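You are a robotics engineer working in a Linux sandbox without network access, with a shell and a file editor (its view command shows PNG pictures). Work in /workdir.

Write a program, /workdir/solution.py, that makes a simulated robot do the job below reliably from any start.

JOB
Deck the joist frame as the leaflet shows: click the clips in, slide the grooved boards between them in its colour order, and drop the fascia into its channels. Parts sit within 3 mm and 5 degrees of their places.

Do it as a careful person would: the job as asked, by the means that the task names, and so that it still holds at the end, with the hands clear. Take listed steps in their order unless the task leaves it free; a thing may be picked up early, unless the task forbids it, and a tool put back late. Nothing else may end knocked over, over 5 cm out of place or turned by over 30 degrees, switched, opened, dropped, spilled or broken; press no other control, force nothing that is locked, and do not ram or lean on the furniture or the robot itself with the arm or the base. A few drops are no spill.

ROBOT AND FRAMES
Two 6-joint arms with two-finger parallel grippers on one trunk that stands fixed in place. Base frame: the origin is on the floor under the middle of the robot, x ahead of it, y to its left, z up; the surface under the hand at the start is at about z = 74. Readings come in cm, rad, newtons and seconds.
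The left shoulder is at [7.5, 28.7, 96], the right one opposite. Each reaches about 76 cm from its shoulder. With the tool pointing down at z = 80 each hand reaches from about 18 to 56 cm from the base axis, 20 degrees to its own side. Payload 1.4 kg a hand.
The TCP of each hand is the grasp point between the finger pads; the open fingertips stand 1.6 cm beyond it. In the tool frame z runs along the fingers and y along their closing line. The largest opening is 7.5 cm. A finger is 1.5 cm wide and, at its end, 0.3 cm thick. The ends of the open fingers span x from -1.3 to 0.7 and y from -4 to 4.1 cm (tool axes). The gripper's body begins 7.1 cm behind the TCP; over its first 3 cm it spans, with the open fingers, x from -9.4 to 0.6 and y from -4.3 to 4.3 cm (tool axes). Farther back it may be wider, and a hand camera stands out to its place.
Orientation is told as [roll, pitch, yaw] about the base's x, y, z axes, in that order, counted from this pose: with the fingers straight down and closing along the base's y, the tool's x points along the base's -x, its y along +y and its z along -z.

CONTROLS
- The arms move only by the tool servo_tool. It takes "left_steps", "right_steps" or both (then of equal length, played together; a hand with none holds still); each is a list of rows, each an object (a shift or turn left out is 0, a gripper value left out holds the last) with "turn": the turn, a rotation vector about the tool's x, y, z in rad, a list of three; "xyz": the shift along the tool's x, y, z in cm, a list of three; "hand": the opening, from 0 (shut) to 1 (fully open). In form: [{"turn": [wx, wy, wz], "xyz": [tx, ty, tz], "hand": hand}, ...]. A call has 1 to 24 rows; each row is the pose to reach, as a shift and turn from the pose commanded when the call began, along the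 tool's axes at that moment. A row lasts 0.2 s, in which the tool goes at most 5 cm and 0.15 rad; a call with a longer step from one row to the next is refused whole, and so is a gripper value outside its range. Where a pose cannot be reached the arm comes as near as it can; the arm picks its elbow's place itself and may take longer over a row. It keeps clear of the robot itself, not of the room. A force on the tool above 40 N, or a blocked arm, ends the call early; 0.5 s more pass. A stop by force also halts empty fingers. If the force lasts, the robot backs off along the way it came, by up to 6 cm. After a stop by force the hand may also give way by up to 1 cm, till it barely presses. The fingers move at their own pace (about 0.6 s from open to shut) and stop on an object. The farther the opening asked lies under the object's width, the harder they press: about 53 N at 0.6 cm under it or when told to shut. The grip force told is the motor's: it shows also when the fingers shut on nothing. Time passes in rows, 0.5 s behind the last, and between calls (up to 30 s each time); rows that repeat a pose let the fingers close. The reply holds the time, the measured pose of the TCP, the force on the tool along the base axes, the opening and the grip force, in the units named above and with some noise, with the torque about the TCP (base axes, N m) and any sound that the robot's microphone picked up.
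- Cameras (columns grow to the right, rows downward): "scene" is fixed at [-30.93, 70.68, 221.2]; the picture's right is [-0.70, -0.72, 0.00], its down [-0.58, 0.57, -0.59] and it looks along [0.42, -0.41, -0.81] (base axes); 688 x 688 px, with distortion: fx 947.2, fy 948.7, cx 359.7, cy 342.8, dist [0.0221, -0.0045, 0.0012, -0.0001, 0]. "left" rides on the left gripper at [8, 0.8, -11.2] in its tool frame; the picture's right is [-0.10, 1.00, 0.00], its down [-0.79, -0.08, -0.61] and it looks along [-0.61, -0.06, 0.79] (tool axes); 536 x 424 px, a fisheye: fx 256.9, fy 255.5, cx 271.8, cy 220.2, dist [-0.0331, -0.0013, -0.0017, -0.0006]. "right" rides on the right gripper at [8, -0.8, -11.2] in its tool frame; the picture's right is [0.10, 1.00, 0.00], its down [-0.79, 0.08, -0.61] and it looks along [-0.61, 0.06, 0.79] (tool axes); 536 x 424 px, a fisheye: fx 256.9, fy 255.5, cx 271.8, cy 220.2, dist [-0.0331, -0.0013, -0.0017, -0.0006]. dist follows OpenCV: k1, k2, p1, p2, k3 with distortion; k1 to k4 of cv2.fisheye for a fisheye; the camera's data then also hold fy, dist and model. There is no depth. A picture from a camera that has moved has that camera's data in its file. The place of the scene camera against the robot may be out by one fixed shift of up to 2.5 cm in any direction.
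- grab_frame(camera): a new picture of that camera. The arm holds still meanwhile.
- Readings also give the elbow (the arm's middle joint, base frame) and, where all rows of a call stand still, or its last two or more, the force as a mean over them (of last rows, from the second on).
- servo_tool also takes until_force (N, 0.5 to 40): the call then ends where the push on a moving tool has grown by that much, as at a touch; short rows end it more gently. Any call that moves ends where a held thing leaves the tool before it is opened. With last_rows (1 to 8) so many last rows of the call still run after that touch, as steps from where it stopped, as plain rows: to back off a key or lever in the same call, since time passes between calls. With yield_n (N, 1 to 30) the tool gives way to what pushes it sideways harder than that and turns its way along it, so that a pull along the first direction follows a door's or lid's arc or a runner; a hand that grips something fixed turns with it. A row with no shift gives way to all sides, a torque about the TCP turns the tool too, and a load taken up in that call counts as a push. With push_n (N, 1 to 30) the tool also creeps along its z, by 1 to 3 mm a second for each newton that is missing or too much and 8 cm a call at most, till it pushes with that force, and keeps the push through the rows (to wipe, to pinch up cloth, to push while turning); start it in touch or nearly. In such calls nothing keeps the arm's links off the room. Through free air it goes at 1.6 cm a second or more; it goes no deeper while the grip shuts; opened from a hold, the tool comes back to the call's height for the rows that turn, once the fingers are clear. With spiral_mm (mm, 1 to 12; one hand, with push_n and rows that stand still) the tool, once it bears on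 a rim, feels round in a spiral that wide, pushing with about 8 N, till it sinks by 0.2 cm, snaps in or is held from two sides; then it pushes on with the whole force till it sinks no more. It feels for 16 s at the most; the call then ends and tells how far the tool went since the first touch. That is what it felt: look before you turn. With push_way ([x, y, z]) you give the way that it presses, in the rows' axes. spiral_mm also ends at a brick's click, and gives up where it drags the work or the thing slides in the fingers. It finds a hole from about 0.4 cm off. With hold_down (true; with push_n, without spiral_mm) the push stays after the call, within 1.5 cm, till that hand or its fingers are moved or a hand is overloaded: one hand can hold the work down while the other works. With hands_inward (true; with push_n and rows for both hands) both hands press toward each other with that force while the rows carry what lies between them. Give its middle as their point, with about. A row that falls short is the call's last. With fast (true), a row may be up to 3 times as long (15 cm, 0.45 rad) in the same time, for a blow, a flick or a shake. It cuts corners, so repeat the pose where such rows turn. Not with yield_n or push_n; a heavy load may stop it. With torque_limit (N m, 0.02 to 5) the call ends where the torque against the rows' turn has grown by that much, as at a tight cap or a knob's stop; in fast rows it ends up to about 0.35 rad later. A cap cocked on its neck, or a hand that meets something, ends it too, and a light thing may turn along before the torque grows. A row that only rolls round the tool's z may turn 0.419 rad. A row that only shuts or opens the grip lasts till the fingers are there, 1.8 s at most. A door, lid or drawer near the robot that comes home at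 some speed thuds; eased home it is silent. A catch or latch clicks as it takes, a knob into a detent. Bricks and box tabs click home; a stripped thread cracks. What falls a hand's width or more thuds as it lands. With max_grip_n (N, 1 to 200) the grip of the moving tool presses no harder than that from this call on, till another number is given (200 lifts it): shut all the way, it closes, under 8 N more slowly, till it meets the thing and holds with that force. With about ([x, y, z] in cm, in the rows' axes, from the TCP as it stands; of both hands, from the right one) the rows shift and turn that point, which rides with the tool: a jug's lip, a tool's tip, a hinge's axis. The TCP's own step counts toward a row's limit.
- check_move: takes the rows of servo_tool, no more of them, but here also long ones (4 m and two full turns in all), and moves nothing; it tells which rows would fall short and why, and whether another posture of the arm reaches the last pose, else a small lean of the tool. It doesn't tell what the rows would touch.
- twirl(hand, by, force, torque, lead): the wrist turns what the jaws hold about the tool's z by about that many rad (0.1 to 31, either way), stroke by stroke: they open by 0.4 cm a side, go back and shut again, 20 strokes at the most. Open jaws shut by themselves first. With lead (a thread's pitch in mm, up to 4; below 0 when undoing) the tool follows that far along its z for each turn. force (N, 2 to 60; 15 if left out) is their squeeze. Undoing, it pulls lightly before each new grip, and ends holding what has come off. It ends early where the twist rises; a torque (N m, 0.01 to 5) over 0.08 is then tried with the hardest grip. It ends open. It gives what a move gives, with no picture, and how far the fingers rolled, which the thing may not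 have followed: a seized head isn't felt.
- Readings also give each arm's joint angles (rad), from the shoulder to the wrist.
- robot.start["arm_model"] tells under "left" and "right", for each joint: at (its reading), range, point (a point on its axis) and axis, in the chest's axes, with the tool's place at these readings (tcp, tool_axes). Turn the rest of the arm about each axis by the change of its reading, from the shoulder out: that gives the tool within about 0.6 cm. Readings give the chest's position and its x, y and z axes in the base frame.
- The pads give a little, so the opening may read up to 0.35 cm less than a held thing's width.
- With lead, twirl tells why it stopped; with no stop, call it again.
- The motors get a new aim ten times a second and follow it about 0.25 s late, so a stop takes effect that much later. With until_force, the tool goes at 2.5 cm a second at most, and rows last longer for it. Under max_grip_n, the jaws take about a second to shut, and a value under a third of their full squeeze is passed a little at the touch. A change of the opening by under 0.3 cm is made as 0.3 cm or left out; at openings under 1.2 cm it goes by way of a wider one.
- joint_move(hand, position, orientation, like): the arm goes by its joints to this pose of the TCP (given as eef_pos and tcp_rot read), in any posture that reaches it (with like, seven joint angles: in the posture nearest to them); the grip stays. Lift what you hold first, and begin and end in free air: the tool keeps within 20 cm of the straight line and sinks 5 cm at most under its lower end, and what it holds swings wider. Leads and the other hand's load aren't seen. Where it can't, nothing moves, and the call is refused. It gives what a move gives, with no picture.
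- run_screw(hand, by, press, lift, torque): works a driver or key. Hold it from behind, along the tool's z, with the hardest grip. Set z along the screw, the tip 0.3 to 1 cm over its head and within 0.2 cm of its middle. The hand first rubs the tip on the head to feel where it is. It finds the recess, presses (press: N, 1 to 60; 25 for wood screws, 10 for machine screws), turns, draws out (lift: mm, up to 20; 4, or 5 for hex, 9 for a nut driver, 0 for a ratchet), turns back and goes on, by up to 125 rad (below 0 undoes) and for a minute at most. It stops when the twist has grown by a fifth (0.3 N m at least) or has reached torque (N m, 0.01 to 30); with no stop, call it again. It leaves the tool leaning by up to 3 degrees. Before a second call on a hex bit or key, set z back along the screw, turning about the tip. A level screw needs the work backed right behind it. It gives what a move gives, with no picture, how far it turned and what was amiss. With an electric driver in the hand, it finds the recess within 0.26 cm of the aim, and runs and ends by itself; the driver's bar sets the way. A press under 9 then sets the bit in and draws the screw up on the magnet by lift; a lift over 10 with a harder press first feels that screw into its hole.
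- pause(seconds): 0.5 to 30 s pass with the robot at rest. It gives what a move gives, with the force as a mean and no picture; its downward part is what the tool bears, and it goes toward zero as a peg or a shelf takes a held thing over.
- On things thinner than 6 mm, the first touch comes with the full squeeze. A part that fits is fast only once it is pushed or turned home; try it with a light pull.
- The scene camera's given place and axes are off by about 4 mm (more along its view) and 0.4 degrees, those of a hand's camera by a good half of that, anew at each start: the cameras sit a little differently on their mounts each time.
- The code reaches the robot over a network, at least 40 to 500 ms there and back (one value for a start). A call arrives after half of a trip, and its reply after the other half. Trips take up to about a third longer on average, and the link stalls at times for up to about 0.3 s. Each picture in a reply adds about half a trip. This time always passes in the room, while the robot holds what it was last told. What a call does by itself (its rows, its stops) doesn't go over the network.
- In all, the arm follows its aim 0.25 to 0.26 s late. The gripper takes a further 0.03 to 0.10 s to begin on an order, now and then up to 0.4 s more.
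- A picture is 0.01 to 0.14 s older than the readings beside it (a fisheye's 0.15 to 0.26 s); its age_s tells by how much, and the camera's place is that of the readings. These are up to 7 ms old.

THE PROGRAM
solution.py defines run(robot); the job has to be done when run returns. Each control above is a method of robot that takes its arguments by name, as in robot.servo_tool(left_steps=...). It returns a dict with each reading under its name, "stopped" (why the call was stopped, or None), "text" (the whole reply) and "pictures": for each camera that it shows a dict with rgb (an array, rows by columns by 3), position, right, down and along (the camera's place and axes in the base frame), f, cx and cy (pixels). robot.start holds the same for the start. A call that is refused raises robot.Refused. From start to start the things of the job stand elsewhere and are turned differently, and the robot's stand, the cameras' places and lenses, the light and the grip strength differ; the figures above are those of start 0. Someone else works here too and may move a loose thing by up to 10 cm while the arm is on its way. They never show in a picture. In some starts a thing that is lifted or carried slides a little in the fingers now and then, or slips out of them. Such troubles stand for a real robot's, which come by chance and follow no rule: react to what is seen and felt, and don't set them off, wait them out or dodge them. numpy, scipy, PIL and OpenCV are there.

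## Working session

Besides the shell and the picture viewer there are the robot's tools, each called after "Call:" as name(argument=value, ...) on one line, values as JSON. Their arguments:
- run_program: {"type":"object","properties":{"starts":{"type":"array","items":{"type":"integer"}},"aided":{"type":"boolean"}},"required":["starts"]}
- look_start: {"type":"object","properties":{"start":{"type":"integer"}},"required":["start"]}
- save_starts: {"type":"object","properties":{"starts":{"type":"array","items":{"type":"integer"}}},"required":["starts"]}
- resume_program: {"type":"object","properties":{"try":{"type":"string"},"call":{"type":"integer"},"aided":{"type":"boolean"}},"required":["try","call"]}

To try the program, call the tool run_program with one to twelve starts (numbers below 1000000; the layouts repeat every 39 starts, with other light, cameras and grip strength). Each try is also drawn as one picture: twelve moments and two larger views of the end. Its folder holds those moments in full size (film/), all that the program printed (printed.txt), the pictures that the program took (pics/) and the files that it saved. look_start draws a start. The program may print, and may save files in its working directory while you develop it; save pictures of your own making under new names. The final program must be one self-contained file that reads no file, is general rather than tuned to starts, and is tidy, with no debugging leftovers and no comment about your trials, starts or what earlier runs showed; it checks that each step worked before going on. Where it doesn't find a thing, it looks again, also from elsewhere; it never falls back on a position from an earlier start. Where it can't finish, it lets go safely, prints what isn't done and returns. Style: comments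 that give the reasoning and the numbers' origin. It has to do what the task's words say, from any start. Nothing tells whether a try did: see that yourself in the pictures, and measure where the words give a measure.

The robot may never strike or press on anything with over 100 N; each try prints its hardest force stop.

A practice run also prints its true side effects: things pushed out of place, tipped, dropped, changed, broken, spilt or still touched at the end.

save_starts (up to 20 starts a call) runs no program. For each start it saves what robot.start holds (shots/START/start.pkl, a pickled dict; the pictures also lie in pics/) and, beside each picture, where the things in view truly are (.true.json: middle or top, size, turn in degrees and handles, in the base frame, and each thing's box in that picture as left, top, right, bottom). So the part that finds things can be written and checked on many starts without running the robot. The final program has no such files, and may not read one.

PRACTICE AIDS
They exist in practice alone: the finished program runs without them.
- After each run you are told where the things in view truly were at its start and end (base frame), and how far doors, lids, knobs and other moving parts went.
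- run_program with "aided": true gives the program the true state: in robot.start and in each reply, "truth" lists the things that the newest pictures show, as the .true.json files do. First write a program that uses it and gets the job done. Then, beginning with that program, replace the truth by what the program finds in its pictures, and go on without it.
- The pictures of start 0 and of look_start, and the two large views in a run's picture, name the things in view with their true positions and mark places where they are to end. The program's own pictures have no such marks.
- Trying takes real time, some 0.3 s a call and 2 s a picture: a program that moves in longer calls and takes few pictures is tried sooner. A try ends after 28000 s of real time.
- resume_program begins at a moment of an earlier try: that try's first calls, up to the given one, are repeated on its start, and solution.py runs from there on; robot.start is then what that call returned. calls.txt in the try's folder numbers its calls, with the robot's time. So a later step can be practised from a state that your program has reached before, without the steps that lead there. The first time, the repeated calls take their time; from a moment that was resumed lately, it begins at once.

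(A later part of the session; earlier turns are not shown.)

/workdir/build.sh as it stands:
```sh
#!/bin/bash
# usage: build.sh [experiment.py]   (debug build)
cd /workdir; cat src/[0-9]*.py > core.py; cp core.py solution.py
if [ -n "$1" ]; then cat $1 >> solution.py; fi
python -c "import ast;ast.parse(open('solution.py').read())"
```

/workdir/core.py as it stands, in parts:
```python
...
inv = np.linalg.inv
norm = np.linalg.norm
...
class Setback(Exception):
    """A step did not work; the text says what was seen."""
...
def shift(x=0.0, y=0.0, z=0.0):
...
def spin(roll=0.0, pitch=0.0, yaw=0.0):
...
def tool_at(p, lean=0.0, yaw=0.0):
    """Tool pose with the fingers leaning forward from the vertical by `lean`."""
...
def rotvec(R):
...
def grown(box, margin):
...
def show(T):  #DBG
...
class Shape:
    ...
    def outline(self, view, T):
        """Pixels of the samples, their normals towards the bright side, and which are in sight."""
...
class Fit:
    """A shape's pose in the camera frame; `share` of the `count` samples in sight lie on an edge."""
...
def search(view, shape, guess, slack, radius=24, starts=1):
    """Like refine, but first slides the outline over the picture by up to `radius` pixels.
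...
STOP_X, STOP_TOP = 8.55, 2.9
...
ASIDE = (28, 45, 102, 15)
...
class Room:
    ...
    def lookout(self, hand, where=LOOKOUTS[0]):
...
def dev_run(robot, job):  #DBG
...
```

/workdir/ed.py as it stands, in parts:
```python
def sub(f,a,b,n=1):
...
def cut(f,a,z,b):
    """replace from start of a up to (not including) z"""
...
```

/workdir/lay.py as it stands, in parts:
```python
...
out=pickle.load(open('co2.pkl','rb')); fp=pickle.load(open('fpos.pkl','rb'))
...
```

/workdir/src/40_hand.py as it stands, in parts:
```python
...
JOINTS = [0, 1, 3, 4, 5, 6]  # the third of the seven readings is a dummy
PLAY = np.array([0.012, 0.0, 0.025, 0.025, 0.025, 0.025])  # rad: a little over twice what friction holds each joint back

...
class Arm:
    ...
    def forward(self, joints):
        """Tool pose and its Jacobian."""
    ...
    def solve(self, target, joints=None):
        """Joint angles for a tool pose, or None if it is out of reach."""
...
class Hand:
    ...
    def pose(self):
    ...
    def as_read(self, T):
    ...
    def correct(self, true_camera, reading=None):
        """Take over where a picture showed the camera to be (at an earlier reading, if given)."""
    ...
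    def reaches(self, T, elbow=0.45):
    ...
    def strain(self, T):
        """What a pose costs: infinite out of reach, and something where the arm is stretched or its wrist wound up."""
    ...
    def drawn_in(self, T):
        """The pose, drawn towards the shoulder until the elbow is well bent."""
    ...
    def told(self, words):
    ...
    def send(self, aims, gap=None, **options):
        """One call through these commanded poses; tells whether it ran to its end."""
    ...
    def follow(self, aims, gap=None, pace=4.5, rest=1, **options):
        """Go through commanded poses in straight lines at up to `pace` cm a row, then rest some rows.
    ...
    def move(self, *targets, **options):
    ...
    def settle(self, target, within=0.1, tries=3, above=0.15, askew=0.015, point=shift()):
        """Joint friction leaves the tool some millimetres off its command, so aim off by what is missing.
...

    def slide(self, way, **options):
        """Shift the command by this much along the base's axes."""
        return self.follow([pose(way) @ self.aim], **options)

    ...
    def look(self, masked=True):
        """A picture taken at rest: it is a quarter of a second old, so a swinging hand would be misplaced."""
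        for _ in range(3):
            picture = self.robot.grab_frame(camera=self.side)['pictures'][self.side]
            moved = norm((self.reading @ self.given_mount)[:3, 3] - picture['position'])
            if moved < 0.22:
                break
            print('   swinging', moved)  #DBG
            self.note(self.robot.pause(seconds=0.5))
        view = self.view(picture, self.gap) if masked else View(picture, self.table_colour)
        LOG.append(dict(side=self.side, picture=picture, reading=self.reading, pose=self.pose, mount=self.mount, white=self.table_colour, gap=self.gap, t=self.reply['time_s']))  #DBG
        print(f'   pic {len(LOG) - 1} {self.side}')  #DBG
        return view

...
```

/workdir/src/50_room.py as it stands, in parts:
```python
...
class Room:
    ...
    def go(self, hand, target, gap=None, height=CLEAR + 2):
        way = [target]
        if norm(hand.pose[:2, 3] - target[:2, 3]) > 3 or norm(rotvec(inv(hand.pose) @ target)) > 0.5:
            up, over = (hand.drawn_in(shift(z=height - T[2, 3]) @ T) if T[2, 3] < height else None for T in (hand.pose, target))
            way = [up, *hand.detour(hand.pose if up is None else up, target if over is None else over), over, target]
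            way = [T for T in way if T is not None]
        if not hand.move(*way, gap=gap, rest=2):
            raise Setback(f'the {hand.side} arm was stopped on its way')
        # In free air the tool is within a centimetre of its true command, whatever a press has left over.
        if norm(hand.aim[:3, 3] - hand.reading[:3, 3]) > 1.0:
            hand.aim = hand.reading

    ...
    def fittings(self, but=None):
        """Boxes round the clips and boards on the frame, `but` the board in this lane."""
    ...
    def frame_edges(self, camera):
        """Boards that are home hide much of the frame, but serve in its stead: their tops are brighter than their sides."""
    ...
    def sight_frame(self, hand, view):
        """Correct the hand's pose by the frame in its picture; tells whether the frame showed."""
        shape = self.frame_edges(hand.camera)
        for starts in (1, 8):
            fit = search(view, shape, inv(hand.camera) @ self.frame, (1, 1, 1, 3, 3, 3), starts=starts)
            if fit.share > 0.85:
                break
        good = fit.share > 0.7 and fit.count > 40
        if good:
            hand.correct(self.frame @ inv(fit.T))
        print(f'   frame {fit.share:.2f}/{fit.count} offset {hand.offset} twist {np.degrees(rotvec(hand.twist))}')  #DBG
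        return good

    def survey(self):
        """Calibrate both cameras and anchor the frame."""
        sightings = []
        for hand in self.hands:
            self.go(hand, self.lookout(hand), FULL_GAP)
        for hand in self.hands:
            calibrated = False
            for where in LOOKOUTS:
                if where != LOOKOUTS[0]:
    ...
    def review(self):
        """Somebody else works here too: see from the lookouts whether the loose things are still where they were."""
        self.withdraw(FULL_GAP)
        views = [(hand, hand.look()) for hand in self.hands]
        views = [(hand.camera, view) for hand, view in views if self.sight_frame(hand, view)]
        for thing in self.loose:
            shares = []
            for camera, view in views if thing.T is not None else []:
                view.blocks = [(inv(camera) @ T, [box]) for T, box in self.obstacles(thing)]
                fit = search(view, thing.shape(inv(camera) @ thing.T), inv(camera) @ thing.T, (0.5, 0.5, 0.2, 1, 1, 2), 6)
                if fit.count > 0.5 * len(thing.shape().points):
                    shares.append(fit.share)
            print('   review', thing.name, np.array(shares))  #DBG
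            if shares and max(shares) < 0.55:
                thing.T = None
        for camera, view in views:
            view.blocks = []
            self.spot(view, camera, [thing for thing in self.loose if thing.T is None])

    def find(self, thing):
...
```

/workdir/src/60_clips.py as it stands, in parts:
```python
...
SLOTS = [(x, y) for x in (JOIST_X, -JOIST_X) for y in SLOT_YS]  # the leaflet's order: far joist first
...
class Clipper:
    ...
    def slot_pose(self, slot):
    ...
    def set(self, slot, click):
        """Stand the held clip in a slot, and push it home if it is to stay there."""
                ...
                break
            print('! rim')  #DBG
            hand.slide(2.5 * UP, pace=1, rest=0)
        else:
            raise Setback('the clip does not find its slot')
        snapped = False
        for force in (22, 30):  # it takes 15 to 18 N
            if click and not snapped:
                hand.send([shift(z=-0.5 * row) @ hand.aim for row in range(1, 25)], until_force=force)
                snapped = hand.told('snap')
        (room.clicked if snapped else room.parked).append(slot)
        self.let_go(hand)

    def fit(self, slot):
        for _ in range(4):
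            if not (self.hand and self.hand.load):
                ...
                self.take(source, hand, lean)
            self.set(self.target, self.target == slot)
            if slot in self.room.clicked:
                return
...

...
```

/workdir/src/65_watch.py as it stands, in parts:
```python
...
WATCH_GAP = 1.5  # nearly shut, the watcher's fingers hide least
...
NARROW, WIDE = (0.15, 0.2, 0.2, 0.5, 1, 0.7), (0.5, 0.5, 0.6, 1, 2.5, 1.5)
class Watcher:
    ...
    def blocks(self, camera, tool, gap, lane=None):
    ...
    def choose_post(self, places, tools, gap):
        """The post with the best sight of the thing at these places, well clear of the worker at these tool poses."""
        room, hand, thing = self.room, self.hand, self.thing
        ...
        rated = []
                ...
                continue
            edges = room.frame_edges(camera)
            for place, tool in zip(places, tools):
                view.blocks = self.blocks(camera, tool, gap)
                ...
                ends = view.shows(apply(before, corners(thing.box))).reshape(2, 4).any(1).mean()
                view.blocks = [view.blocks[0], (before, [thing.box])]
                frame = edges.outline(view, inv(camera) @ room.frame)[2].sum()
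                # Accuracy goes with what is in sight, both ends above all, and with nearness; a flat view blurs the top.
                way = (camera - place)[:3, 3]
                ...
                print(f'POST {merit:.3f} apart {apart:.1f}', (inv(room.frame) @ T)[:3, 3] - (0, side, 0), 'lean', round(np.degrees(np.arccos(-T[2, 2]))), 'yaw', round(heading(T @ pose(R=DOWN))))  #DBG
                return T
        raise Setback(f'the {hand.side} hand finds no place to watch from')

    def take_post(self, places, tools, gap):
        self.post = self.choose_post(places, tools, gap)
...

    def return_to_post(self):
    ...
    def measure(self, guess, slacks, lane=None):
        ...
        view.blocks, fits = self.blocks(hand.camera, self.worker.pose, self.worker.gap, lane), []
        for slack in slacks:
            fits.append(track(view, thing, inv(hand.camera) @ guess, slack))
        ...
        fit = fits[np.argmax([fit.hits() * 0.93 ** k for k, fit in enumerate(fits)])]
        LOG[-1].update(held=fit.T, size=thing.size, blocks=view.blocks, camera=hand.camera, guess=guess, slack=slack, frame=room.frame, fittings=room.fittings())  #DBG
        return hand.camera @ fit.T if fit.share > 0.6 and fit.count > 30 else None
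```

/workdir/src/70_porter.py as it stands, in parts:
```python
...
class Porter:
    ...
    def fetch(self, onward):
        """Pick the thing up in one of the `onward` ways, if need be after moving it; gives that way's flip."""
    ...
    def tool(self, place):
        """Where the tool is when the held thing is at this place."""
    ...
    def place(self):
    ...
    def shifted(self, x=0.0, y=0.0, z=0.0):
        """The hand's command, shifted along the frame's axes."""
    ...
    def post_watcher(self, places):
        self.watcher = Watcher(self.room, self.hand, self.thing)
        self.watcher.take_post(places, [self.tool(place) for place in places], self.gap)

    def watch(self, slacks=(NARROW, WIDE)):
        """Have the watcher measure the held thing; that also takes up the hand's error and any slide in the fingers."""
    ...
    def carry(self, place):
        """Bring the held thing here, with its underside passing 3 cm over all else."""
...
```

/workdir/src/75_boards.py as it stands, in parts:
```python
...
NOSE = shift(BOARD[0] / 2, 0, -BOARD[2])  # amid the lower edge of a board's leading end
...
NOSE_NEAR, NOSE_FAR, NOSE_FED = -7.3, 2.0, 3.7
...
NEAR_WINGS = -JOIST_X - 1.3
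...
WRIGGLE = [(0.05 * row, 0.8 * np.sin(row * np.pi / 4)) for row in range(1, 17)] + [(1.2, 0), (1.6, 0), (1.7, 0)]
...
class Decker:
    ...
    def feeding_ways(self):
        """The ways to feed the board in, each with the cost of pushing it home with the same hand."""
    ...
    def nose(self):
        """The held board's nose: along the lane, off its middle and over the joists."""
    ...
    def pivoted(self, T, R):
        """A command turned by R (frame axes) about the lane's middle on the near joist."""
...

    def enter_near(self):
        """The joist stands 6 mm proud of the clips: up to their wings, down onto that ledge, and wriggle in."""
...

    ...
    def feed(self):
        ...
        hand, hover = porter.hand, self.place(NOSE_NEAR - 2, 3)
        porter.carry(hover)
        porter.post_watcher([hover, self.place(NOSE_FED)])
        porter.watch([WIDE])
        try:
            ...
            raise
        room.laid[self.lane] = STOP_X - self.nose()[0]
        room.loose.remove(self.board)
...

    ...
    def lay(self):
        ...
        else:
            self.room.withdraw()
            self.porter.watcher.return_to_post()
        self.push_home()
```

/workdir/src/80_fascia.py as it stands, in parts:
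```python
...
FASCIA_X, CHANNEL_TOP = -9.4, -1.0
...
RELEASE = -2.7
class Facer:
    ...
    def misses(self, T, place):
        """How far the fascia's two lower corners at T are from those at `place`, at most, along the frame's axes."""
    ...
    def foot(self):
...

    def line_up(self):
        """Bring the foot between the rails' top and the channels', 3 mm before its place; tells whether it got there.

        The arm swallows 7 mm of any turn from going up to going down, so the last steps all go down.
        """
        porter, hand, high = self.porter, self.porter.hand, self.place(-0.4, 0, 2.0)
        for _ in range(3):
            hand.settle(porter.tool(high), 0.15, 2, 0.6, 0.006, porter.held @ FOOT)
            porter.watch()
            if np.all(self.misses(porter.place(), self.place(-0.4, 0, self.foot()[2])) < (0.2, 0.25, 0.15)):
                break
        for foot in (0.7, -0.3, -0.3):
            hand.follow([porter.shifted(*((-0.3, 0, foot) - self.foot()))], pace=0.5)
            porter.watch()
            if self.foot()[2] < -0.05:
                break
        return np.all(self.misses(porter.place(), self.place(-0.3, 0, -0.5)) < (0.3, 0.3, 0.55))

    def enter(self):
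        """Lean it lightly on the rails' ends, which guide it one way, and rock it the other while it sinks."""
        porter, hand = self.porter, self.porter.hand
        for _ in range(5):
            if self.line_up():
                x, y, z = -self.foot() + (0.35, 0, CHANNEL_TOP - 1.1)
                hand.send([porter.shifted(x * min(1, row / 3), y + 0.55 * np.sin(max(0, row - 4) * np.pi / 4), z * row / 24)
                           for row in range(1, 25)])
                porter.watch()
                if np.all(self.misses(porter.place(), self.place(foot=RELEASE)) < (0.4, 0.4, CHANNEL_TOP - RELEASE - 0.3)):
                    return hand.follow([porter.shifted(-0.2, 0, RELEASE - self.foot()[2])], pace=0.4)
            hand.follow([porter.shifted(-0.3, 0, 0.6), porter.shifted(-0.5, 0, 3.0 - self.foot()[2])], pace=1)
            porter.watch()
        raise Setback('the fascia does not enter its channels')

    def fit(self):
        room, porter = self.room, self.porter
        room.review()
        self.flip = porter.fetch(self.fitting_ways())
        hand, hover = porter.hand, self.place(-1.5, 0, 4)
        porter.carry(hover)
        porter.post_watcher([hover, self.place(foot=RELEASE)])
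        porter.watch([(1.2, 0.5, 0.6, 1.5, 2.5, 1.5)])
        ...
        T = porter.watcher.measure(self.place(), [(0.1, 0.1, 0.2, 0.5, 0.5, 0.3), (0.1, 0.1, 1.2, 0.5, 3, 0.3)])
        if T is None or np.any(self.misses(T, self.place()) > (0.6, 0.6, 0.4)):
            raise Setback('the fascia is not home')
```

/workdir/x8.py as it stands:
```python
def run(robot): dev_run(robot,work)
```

View /workdir/v/a.png

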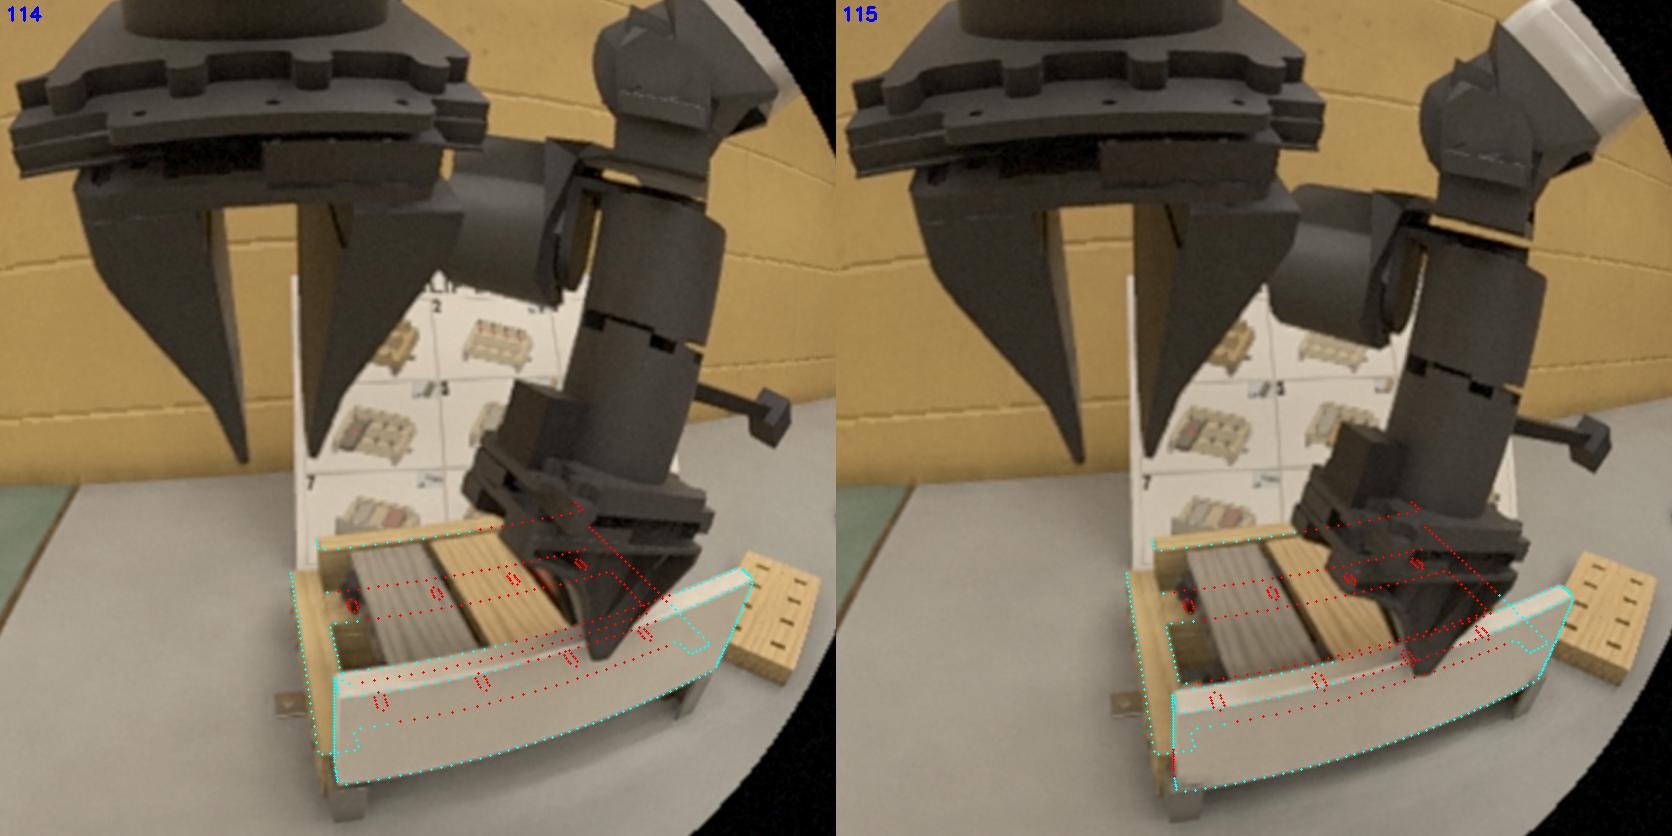

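```bash
cd /workdir && cp -r src src_027 && python - <<'E'
from ed import *
# --- hand: press
sub('40_hand.py',"PLAY = np.array(","STIFFNESS = np.array([80, 80, 80, 10, 10, 10])  # N m/rad, as the joints give under a push on the table\nPLAY = np.array(")
sub('40_hand.py',"    def slide(self, way, **options):",'''    def press(self, point, force):
        """Push straight down through a point (tool axes) until the force has grown by this much.

        The wrist is far softer than the shoulder, so a command that just sinks would push askew.
        Instead each joint is told to turn as far as the load, and half as much again, would bend it.
        """
        before, joints = self.aim, self.arm.solve(self.aim, self.joints)
        joints = self.joints if joints is None else joints
        T, J = self.arm.forward(joints)
        push = (0, 0, -1.5 * force)
        bend = J.T @ np.r_[push, np.cross(T[:3, :3] @ point, push)] / 100 / STIFFNESS
        steps = [inv(T) @ self.arm.forward(joints + bend * row / 24)[0] for row in range(1, 25)]
        whole = self.send([before @ step for step in steps], until_force=force)
        sounds = self.reply['text']
        if whole:
            self.follow([before])
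        return sounds

    def slide(self, way, **options):''')
sub('60_clips.py','''                hand.send([shift(z=-0.5 * row) @ hand.aim for row in range(1, 25)], until_force=force)
                snapped = hand.told('snap')''','''                snapped = 'snap' in hand.press(self.held[:3, 3], force)''')
# --- clips: reach margin and fallback
sub('60_clips.py','''                costs[hand, lean] = abs(lean - 28) / 10 + 6 * max(0, 1.0 - hand.arm.solve(hand.as_read(low))[2]) + \\
                    0.1 * max(0, hand.mirror * place[1, 3] - 5)''','''                # With the elbow bent by under 0.7 rad, a clip that tips in the fingers may be beyond reach.
                elbow = hand.arm.solve(hand.as_read(low))[2]
                costs[hand, lean] = abs(lean - 28) / 10 + 6 * max(0, 1.0 - elbow) + 30 * max(0, 0.7 - elbow) + \\
                    0.1 * max(0, hand.mirror * place[1, 3] - 5)''')
sub('60_clips.py','''            self.set(self.target, self.target == slot)
''','''            if not self.hand.reaches(self.slot_pose(self.target) @ shift(z=2) @ inv(self.held), 0.3):
                free = [s for s in SLOTS if s not in self.room.clicked + self.room.parked]
                self.target = min(free, key=lambda s: self.hand.strain(self.slot_pose(s) @ shift(z=2) @ inv(self.held)))
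            self.set(self.target, self.target == slot)
''')
# --- room
sub('50_room.py','''        if not hand.move(*way, gap=gap, rest=2):
            raise''','''        if not hand.move(*way, gap=gap, rest=2) and (hand.reply['stopped'] or norm((hand.pose - target)[:3]) > 1.5):
            raise''')
cut('50_room.py',"        for starts in (1, 8):\n            fit = search(view, shape, inv(hand.camera) @ self.frame","    def survey",'''        for camera, starts in ((hand.camera, 1), (hand.camera, 8), (hand.reading @ hand.mount, 16)):
            fits.append(search(view, shape, inv(camera) @ self.frame, (1, 1, 1, 3, 3, 3), starts=starts))
            if fits[-1].share > 0.85:
                break
        fit = max(fits, key=Fit.hits)
        camera = self.frame @ inv(fit.T)
        # The position reads true to some millimetres; a picture that says otherwise was taken in a swing.
        good = fit.share > 0.7 and fit.count > 40 and norm((camera @ inv(hand.mount) - hand.reading)[:3, 3]) < 1.8
        if good:
            hand.correct(camera)
        print(f'   frame {fit.share:.2f}/{fit.count} {"" if good else "BAD "}offset {hand.offset} twist {np.degrees(rotvec(hand.twist))}')  #DBG
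        return good

''')
sub('50_room.py',"        shape = self.frame_edges(hand.camera)\n","        shape, fits = self.frame_edges(hand.camera), []\n")
# --- watcher
cut('65_watch.py',"    def take_post(","        for slack in slacks:",'''    def take_post(self, load=None):
        """Go to the post and fix its pose by the frame, once: the work will hide most of that. `load` is the thing's pose."""
        room, hand = self.room, self.hand
        room.go(hand, self.post, WATCH_GAP)
        view = hand.look()
        view.blocks = self.blocks(hand.camera, self.worker.pose, self.worker.gap)[:1]
        if load is not None:
            view.blocks.append((inv(hand.camera) @ load, [grown(self.thing.box, 0.8)]))
        if not room.sight_frame(hand, view):
            raise Setback('the frame does not show')

    def measure(self, guess, slacks, lane=None):
        """The thing's pose, or None if it is not about there."""
        room, hand, thing = self.room, self.hand, self.thing
        view = hand.look()
        view.blocks, fits = self.blocks(hand.camera, self.worker.pose, self.worker.gap, lane), []
''')
sub('65_watch.py','''                return T
        raise Setback(f'the {hand.side} hand finds''','''                self.post = T
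                return
        raise Setback(f'the {hand.side} hand finds''')
sub('65_watch.py','"""The post with the best sight','"""Find the post with the best sight')
sub('65_watch.py',"                frame = edges.outline(view, inv(camera) @ room.frame)[2].sum()\n","")
sub('65_watch.py',"                view.blocks = [view.blocks[0], (before, [thing.box])]\n","")
sub('65_watch.py',"            edges = room.frame_edges(camera)\n","            view.blocks = []\n            frame = room.frame_edges(camera).outline(view, inv(camera) @ room.frame)[2].sum()\n")
sub('65_watch.py',"frame=room.frame, fittings=room.fittings())","frame=room.frame, fittings=room.fittings(), name=thing.name)")
sub('70_porter.py',"        self.watcher.take_post(places, [self.tool(place) for place in places], self.gap)","        self.watcher.choose_post(places, [self.tool(place) for place in places], self.gap)\n        self.watcher.take_post(self.place())")
sub('75_boards.py',"self.porter.watcher.return_to_post()","self.porter.watcher.take_post()")
sub('40_hand.py',"gap=self.gap, t=self.reply['time_s']))","gap=self.gap, t=self.reply['time_s'], truth=getattr(self.robot, 'truth', None)))")
# --- boards
cut('75_boards.py',"    def enter_near(self):","        room.laid[self.lane] = STOP_X - self.nose()[0]",'''    def line_up(self):
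        porter, hand = self.porter, self.porter.hand
        for _ in range(3):
            hand.settle(porter.tool(self.place(NOSE_NEAR, 0.6)), 0.15, 2, 0.15, 0.012, porter.held @ NOSE)
            porter.watch()
            if np.all(np.abs(self.nose() - (NOSE_NEAR, 0, 0.6)) < (0.3, 0.2, 0.25)):
                break

    def advance(self, nose):
        """Slide on to here, 3 cm at a time; tells whether it went. It slides so lightly that a hand that lags is held up."""
        for _ in range(4):
            start = self.nose()[0]
            step = min(nose - start, 3)
            if step < 0.8:
                break
            self.porter.hand.follow([self.porter.shifted(step)], pace=1)
            if self.nose()[0] - start < step / 2 - 0.4:
                return False
        return True

    def enter_near(self):
        """The joist stands 6 mm proud of the clips: up to their wings, down onto that ledge, and wriggle in."""
        porter, hand = self.porter, self.porter.hand
        touch, down = NEAR_WINGS + 0.15 - self.nose()[0], self.nose()[2] + 0.6
        aims = [porter.shifted(touch * part) for part in (0.5, 0.9, 1)] + [porter.shifted(touch, 0, -down * part) for part in (0.4, 0.8)]
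        hand.send(aims + [porter.shifted(touch + x, y, -down) for x, y in WRIGGLE])
        return self.nose()[0] > NEAR_WINGS + 1.1 and self.advance(NOSE_FAR)

    def reach_ledge(self):
        """Bring the nose over the far joist's edge. The near clips guide the board now, so it is raised by turning it."""
        porter, hand = self.porter, self.porter.hand
        for rise in (1.8, 2.6, 3.2):
            for _ in range(3):
                porter.watch()
                # Higher, it rides on top of the wings; further back, it has slid in the fingers instead.
                if self.nose()[2] > 1.2 or self.nose()[0] < NOSE_FAR - 4.5:
                    return False
                miss = pose(R=(spin(pitch=-rise) @ inv(porter.place()) @ self.room.frame)[:3, :3])
                print('  miss', show(miss))  #DBG
                if norm(rotvec(miss)[1:]) < 0.015:
                    break
                hand.follow([self.pivoted(hand.aim, miss)], pace=0.3)
            back = hand.aim
            hand.follow([porter.shifted(NOSE_FED + 0.3 - self.nose()[0])], pace=0.6)
            porter.watch()
            if self.nose()[0] > NOSE_FED - 0.35:
                return True
            print('! ledge missed')  #DBG
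            hand.follow([pose(self.room.frame[:3, 0] * -0.7) @ back], pace=1)
        return False

    def thread(self):
        """One go at getting the nose through the near clips and onto the far joist; tells whether it worked."""
        porter, hand = self.porter, self.porter.hand
        self.line_up()
        outside, through = porter.shifted(-0.5), False
        try:
            through = self.enter_near() and self.reach_ledge()
        finally:
            # Straight back first: lifted in its lane, the board would lever the clips out.
            if hand.load and not through:
                print('! back out', self.board.name, self.nose())  #DBG
                hand.follow([porter.shifted(self.room.frame[:3, 0] @ (outside - hand.aim)[:3, 3] - 0.5), outside], pace=1)
        return through

    def feed(self):
        room, porter = self.room, self.porter
        porter.fetch(self.feeding_ways())
        hand, hover = porter.hand, self.place(NOSE_NEAR - 2, 3)
        porter.carry(hover)
        porter.post_watcher([hover, self.place(NOSE_FED)])
        porter.watch([WIDE])
        if not any(self.thread() for _ in range(5)):
            raise Setback(f'the {self.board.name} does not go between the clips')
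''')
# --- fascia
cut('80_fascia.py',"                x, y, z = -self.foot() + (0.35","            hand.follow([porter.shifted(-0.3, 0, 0.6)",'''                x, y, z = -self.foot() + (0.5, 0, CHANNEL_TOP - 1.1)
                hand.send([porter.shifted(x * min(1, row / 3), y + 0.55 * np.sin(max(0, row - 4) * np.pi / 4), z * row / 24)
                           for row in range(1, 25)])
                hand.follow([porter.shifted(-0.2, 0, max(RELEASE - self.foot()[2], -1))], pace=0.4)
                porter.watch()
                # A corner on a channel's rim would be 1.7 cm too high, one before a channel 2 cm too near.
                if np.all(self.misses(porter.place(), self.place(foot=RELEASE)) < (0.9, 0.7, 1.0)):
                    return
''')
sub('80_fascia.py','''        porter.carry(hover)
        porter.post_watcher([hover, self.place(foot=RELEASE)])
''','''        # It would hide the frame from the watcher, so it waits on the worker's side until that has had its look.
        porter.carry(self.place(-1.5, -24 * hand.mirror, 5.5))
        porter.post_watcher([hover, self.place(foot=RELEASE)])
        room.go(hand, hand.drawn_in(porter.tool(hover)))
''')
sub('80_fascia.py',"> (0.6, 0.6, 0.4))","> (0.9, 0.7, 0.6))")
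E
./build.sh x8.py; cat plan.py | head -40; cat plan2.py | head -40
```

```text
from lay import *
import core,time,sys
class R:
    def __init__(s,i): s.start=pickle.load(open(f'shots/{i}/start.pkl','rb'))
def mkroom(i):
    room=Room(R(i)); room.frame=frame_of(i)[0] if i!=38 else shift(53.3,0,79); D=things(i)
    for k,t in dict(grey=room.grey,beige=room.beige,red=room.red,white=room.fascia,clip=room.holder).items(): t.T=D.get(k)
    return room
def lean(T): return round(np.degrees(np.arccos(-T[2,2])))
def fake(p,out):
    def pick(way,flip): out.append(f'{way[0].side[0]}{lean(p.grasps[way[1]][1])}/{way[1]}')
    def put(spot): out.append(f'->{(inv(p.room.frame)@spot)[:2,3].round()}@{heading(spot):.0f}'); p.thing.T=spot
    p.pick,p.put=pick,put
if __name__=='__main__':
  import io,contextlib
  for i in range(39):
    room=mkroom(i); out=[]; t0=time.time()
    with contextlib.redirect_stdout(io.StringIO()):
      try:
        F=Porter(room,room.fascia,FASCIA_GRASPS); fake(F,out)
        goal=F.ways([room.frame@shift(-9.4,0,2.5)@spin(yaw=90),room.frame@shift(-9.4,0,8)@spin(yaw=90)],but=['frame'])
        if distance_to_box(apply(room.fascia.T,room.fascia.shape().points),room.frame,FEED_STRIP).min()<2: out.append('F:'); F.relocate(goal,[FEED_STRIP])
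        for b,l in zip((room.grey,room.beige,room.red),LANES):
            d=Decker(room,b,l); fake(d.porter,out); out.append('|'); d.porter.fetch(d.feeding_ways()); b.T=None
        out.append('| F'); F.fetch(goal)
      except Setback as e: out.append(str(e))
    print(i,room.frame[:2,3],' '.join(out),f'{time.time()-t0:.0f}s')
from plan import *
import io,contextlib
for i in map(int,sys.argv[1:]):
    room=mkroom(i); out=[]; t0=time.time()
    if room.holder.T is None: print(i,'no holder'); continue
    room.holder.T=facing_away(room.holder.T)
    c=Clipper(room)
    with contextlib.redirect_stdout(io.StringIO()):
      try:
        for slot in SLOTS:
            while slot not in room.clicked:
                (kind,spot),hand,lean,target=c.route(slot)
                (room.seats if kind=='seat' else room.parked).remove(spot)
                (room.clicked if target==slot else room.parked).append(target)
                out.append(f'{hand.side[0]}{lean}'+('' if target==slot else '>'))
      except Setback as e: out.append(str(e))
    print(i,room.frame[:2,3],' '.join(out),f'{time.time()-t0:.0f}s',flush=True)
```

```bash
cd /workdir && cat > x10.py <<'E'
def job(room):
    L,R=room.hands
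    room.go(L,room.lookout(L,ASIDE)); h=R
    for x,y,lean in ((40,-8,30),(42,5,45),(34,-14,10),(44,-14,50)):
        room.go(h,tool_at((x,y,80),lean),0.0); h.move(tool_at((x,y,75),lean),pace=1); p=h.pose
        h.press((0.6,0,1.6),22); print('!',lean,show(inv(p)@h.pose),h.reply['text'].split('\n')[-1][:200], [t for t in h.reply['text'].split('\n') if 'stop' in t])
def run(robot): dev_run(robot,job)
E
./build.sh x10.py; (python plan2.py $(seq 0 38) > plan2.out 2>&1 &)
```

```text
(no output)
```

Call:
run_program(starts=[11], aided=true)

```text
start 11: the program ran to its end; ended at 55 s after 13 calls; force stops 0; side effects: none; picture: runs/029_start11/film.png
truly, at the start (base frame, cm): grey grooved board middle [63.3, 19.1, 75.2], turned -89.0 degrees; beige grooved board middle [62.1, 28.2, 75.2], turned -77.0 degrees; red grooved board middle [40.1, 16.9, 75.2], turned 21.0 degrees; white fascia board middle [38.4, -32.1, 77.7], turned -67.0 degrees; black deck clip middle [51.4, -29.6, 76.6], turned -88.0 degrees; black deck clip middle [51.5, -33.4, 76.6], turned -88.0 degrees; black deck clip middle [51.6, -37.2, 76.6], turned -88.0 degrees; black deck clip middle [51.7, -41.0, 76.6], turned -88.0 degrees; black deck clip middle [56.4, -29.5, 76.6], turned -88.0 degrees; black deck clip middle [56.5, -33.3, 76.6], turned -88.0 degrees; black deck clip middle [56.6, -37.1, 76.6], turned -88.0 degrees; black deck clip middle [56.7, -40.9, 76.6], turned -88.0 degrees; folded blue t-shirt middle [49.8, -70.2, 77.1], turned -89.0 degrees; folded blue t-shirt middle [50.1, -69.8, 75.0], turned -91.0 degrees
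truly, at the end (base frame, cm): grey grooved board middle [63.3, 19.1, 75.2], turned -89.0 degrees; beige grooved board middle [62.1, 28.2, 75.2], turned -77.0 degrees; red grooved board middle [40.1, 16.9, 75.2], turned 21.0 degrees; white fascia board middle [38.4, -32.1, 77.7], turned -67.0 degrees; black deck clip middle [51.4, -29.6, 76.6], turned -88.0 degrees; black deck clip middle [51.5, -33.4, 76.6], turned -88.0 degrees; black deck clip middle [51.6, -37.2, 76.6], turned -88.0 degrees; black deck clip middle [51.7, -41.0, 76.6], turned -88.0 degrees; black deck clip middle [56.4, -29.5, 76.6], turned -88.0 degrees; black deck clip middle [56.5, -33.3, 76.6], turned -88.0 degrees; black deck clip middle [56.6, -37.1, 76.6], turned -88.0 degrees; black deck clip middle [56.7, -40.9, 76.6], turned -88.0 degrees; clip holder middle [54.0, -35.2, 75.0], turned -88.0 degrees; orange border piece middle [52.2, 43.9, 75.1], turned -1.0 degrees; brown border piece middle [52.2, 50.5, 75.1], turned 1.0 degrees; brown border piece middle [52.2, 57.1, 75.1], turned 1.0 degrees
! 30 [-0.39 -0.02  0.11] [ 0.63 -1.6   0.09] stopped in row 17 (right hand): the force on the tool changed by as much as was asked; the commanded pose now lies on the row's line, as far along as the tool got ["stopped in row 17 (right hand): the force on the tool changed by as much as was asked; the commanded pose now lies on the row's line, as far along as the tool got"]
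! 45 [-0.58 -0.05  0.12] [ 1.1  -2.64 -0.28] stopped in row 16 (right hand): the force on the tool changed by as much as was asked; the commanded pose now lies on the row's line, as far along as the tool got ["stopped in row 16 (right hand): the force on the tool changed by as much as was asked; the commanded pose now lies on the row's line, as far along as the tool got"]
! 10 [ 0.11 -0.08 -0.16] [-0.23  0.52 -0.01] stopped in row 19 (right hand): the force on the tool changed by as much as was asked; the commanded pose now lies on the row's line, as far along as the tool got ["stopped in row 19 (right hand): the force on the tool changed by as much as was asked; the commanded pose now lies on the row's line, as far along as the tool got"]
! 50 [-0.44 -0.05  0.13] [ 0.75 -1.61  0.13] stopped in row 15 (right hand): the force on the tool changed by as much as was asked; the commanded pose now lies on the row's line, as far along as the tool got ["stopped in row 15 (right hand): the force on the tool changed by as much as was asked; the commanded pose now lies on the row's line, as far along as the tool got"]
 0 pics 42s
```

```bash
cd /workdir && cut -c1-150 runs/029_start11/trace.txt | grep -v '^!'
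```

```text
   l t=4.1 n=17 at [ 27.91  45.01 101.92] lag [-0.09  0.01 -0.08] F [1.2 0.4 2. ] gap 7.49/0  
   r t=9.5 n=23 at [40.13 -7.96 80.22] lag [0.13 0.04 0.22] F [ 0.2 -0.1  0.8] gap 0.0/38  
   r t=12.0 n=9 at [40.02 -7.89 75.44] lag [0.02 0.11 0.44] F [-1.5 -0.6  5.2] gap 0.0/39  
   r t=17.3 n=24 at [40.41 -7.91 75.54] lag [12.34  7.2   7.37] F [-0.3 -1.2  0.3] gap 0.0/39 {'until_force': 22} ["stopped in row 17 (right hand): th
   r t=20.9 n=14 at [41.5   4.89 79.9 ] lag [-0.5  -0.11 -0.1 ] F [-0.7 -0.1  1.6] gap 0.0/39  
   r t=23.4 n=9 at [41.26  4.77 75.5 ] lag [-0.74 -0.23  0.5 ] F [-2.  -1.3  4.4] gap 0.0/39  
   r t=30.1 n=24 at [41.77  4.73 75.81] lag [13.22 11.55 12.41] F [-0.6  0.9  0.1] gap 0.0/38 {'until_force': 22} ["stopped in row 16 (right hand): th
   r t=34.3 n=17 at [ 33.64 -14.5   80.05] lag [-0.36 -0.5   0.05] F [-1.   0.6  0.2] gap 0.0/38  
   r t=36.8 n=9 at [ 33.43 -14.59  75.56] lag [-0.57 -0.59  0.56] F [-1.8 -0.4  6. ] gap 0.0/38  
   r t=41.4 n=24 at [ 33.3  -14.67  75.71] lag [3.94 2.37 4.98] F [ 1.4  0.9 -0.5] gap 0.0/38 {'until_force': 22} ["stopped in row 19 (right hand): th
   r t=45.8 n=18 at [ 44.09 -14.09  79.96] lag [ 0.09 -0.09 -0.04] F [0.2 0.5 1.3] gap 0.0/38  
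   r t=48.3 n=9 at [ 43.94 -14.12  74.99] lag [-0.06 -0.12 -0.01] F [-1.   0.   0.7] gap 0.0/38  
   r t=54.5 n=24 at [ 44.32 -14.17  75.24] lag [18.57  7.95  9.57] F [0.  0.4 0. ] gap 0.0/38 {'until_force': 22} ["stopped in row 15 (right hand): th
```

```bash
cd /workdir && ./build.sh x8.py; sleep 100; cat plan2.out
```

```text
0 [53.3  5. ] r30> l30 r30> l30 r30> r40 r30 r30> l30 r35 r30 r25 7s
1 [53.3  5. ] l50 r30> l30 r30> r40 r30 r30> l30 r35 r30 r30 7s
2 [48.3  0. ] r45 r35 r30 r30 r30 r30 r30 r30 5s
3 [43.3  5. ] l30 l25 r30 r30 r30 r30 r30 r30 4s
4 no holder
5 [43.3 10. ] l30 l30 r30 r30 l35 r30 r30 r30 5s
6 [43.3  0. ] r35 r30 r30 r30 r30 r30 r30 r30 6s
7 [53.3 10. ] r30> l30 r30> l30 r50 r40 r30> l30 r30> l30 r30 r30 8s
8 [53.3  5. ] r30> l30 r30> l30 r40 r30 r30> l30 r35 r30 r30 6s
9 [48.3 15. ] r35> l30 r35> l30 r50 r35 r30> l30 r30> l30 r30 r30 8s
10 [58.3  5. ] r30> l35 r30> l40 r30> l45 r45 r30> l30 r30> l30 r30 r30 9s
11 no holder
12 [53.3  5. ] r30> l30 r30> l30 r30> r40 r30 r30> l30 r25> l30 r20 r15 7s
13 [48.3  5. ] l35 r45 r30 r30 r40 r30 r30 r30 4s
14 [43.3  5. ] l30 r35 r30 r30 r30 r30 r30 r30 6s
15 [43.3 -5. ] r30 r30 r30 r30 r30 r30 r30 r30 5s
16 [53.3 -5. ] r45 r35 r30 r30 r30 r30 r30 r30 5s
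17 [53.3  0. ] r50 r45 r35 r30 r35 r30 r30 r30 5s
18 no holder
19 no holder
20 [43.3  5. ] l25 r30 r30 r30 r30 r25 r25 r20 3s
21 [48.3 -5. ] r35 r30 r30 r30 r30 r30 r30 r30 4s
22 [43.3  0. ] r35 r30 r30 r30 r30 r30 r30 r30 4s
23 [43.3  5. ] r30> l30 r35 r30 r30 r30 r30 r30 r30 4s
24 [43.3  0. ] r35 r30 r30 r30 r30 r30 r30 r30 3s
25 [53.3  0. ] r50 r45 r35 r30 r35 r30 r30 r30 5s
26 [48.3 15. ] l30 l30 l30 l30 l25 l30 r30 r20 4s
27 [53.3  5. ] r40> l35 r30> l30 r30> r40 r30 r30> l30 r35 r30 r30 5s
28 [48.3 -5. ] r35 r30 r30 r30 r30 r30 r30 r30 5s
29 [43.3 10. ] l30 l35 r30 r30 r30> l30 r30 r30 r30 5s
30 [43.3 10. ] l30 l30 r30 r30 r30> l30 r30 r30 r30 4s
31 [43.3 10. ] l35 r45 r30 r30 r30> l30 r30 r30 r30 4s
32 [53.3  0. ] r50 r45 r35 r30 r35 r30 r30 r30 4s
33 [53.3  5. ] l50 r30> l30 r30> r40 r30 r30> l30 r35 r30 r30 5s
34 [48.3 10. ] l30 l40 r40 r30 r30> l30 r35 r30 r30 5s
35 [43.3  0. ] r35 r30 r30 r30 r30 r30 r25 r25 4s
36 [43.3 -5. ] r30 r30 r30 r30 r30 r30 r30 r30 4s
37 [43.3 15. ] l30 l30 l30 r30 l40 l45 r30 r30 5s
38 [53.3  0. ] r50 r30> r45 r35 r30 r35 r30 r30 r30 5s
```

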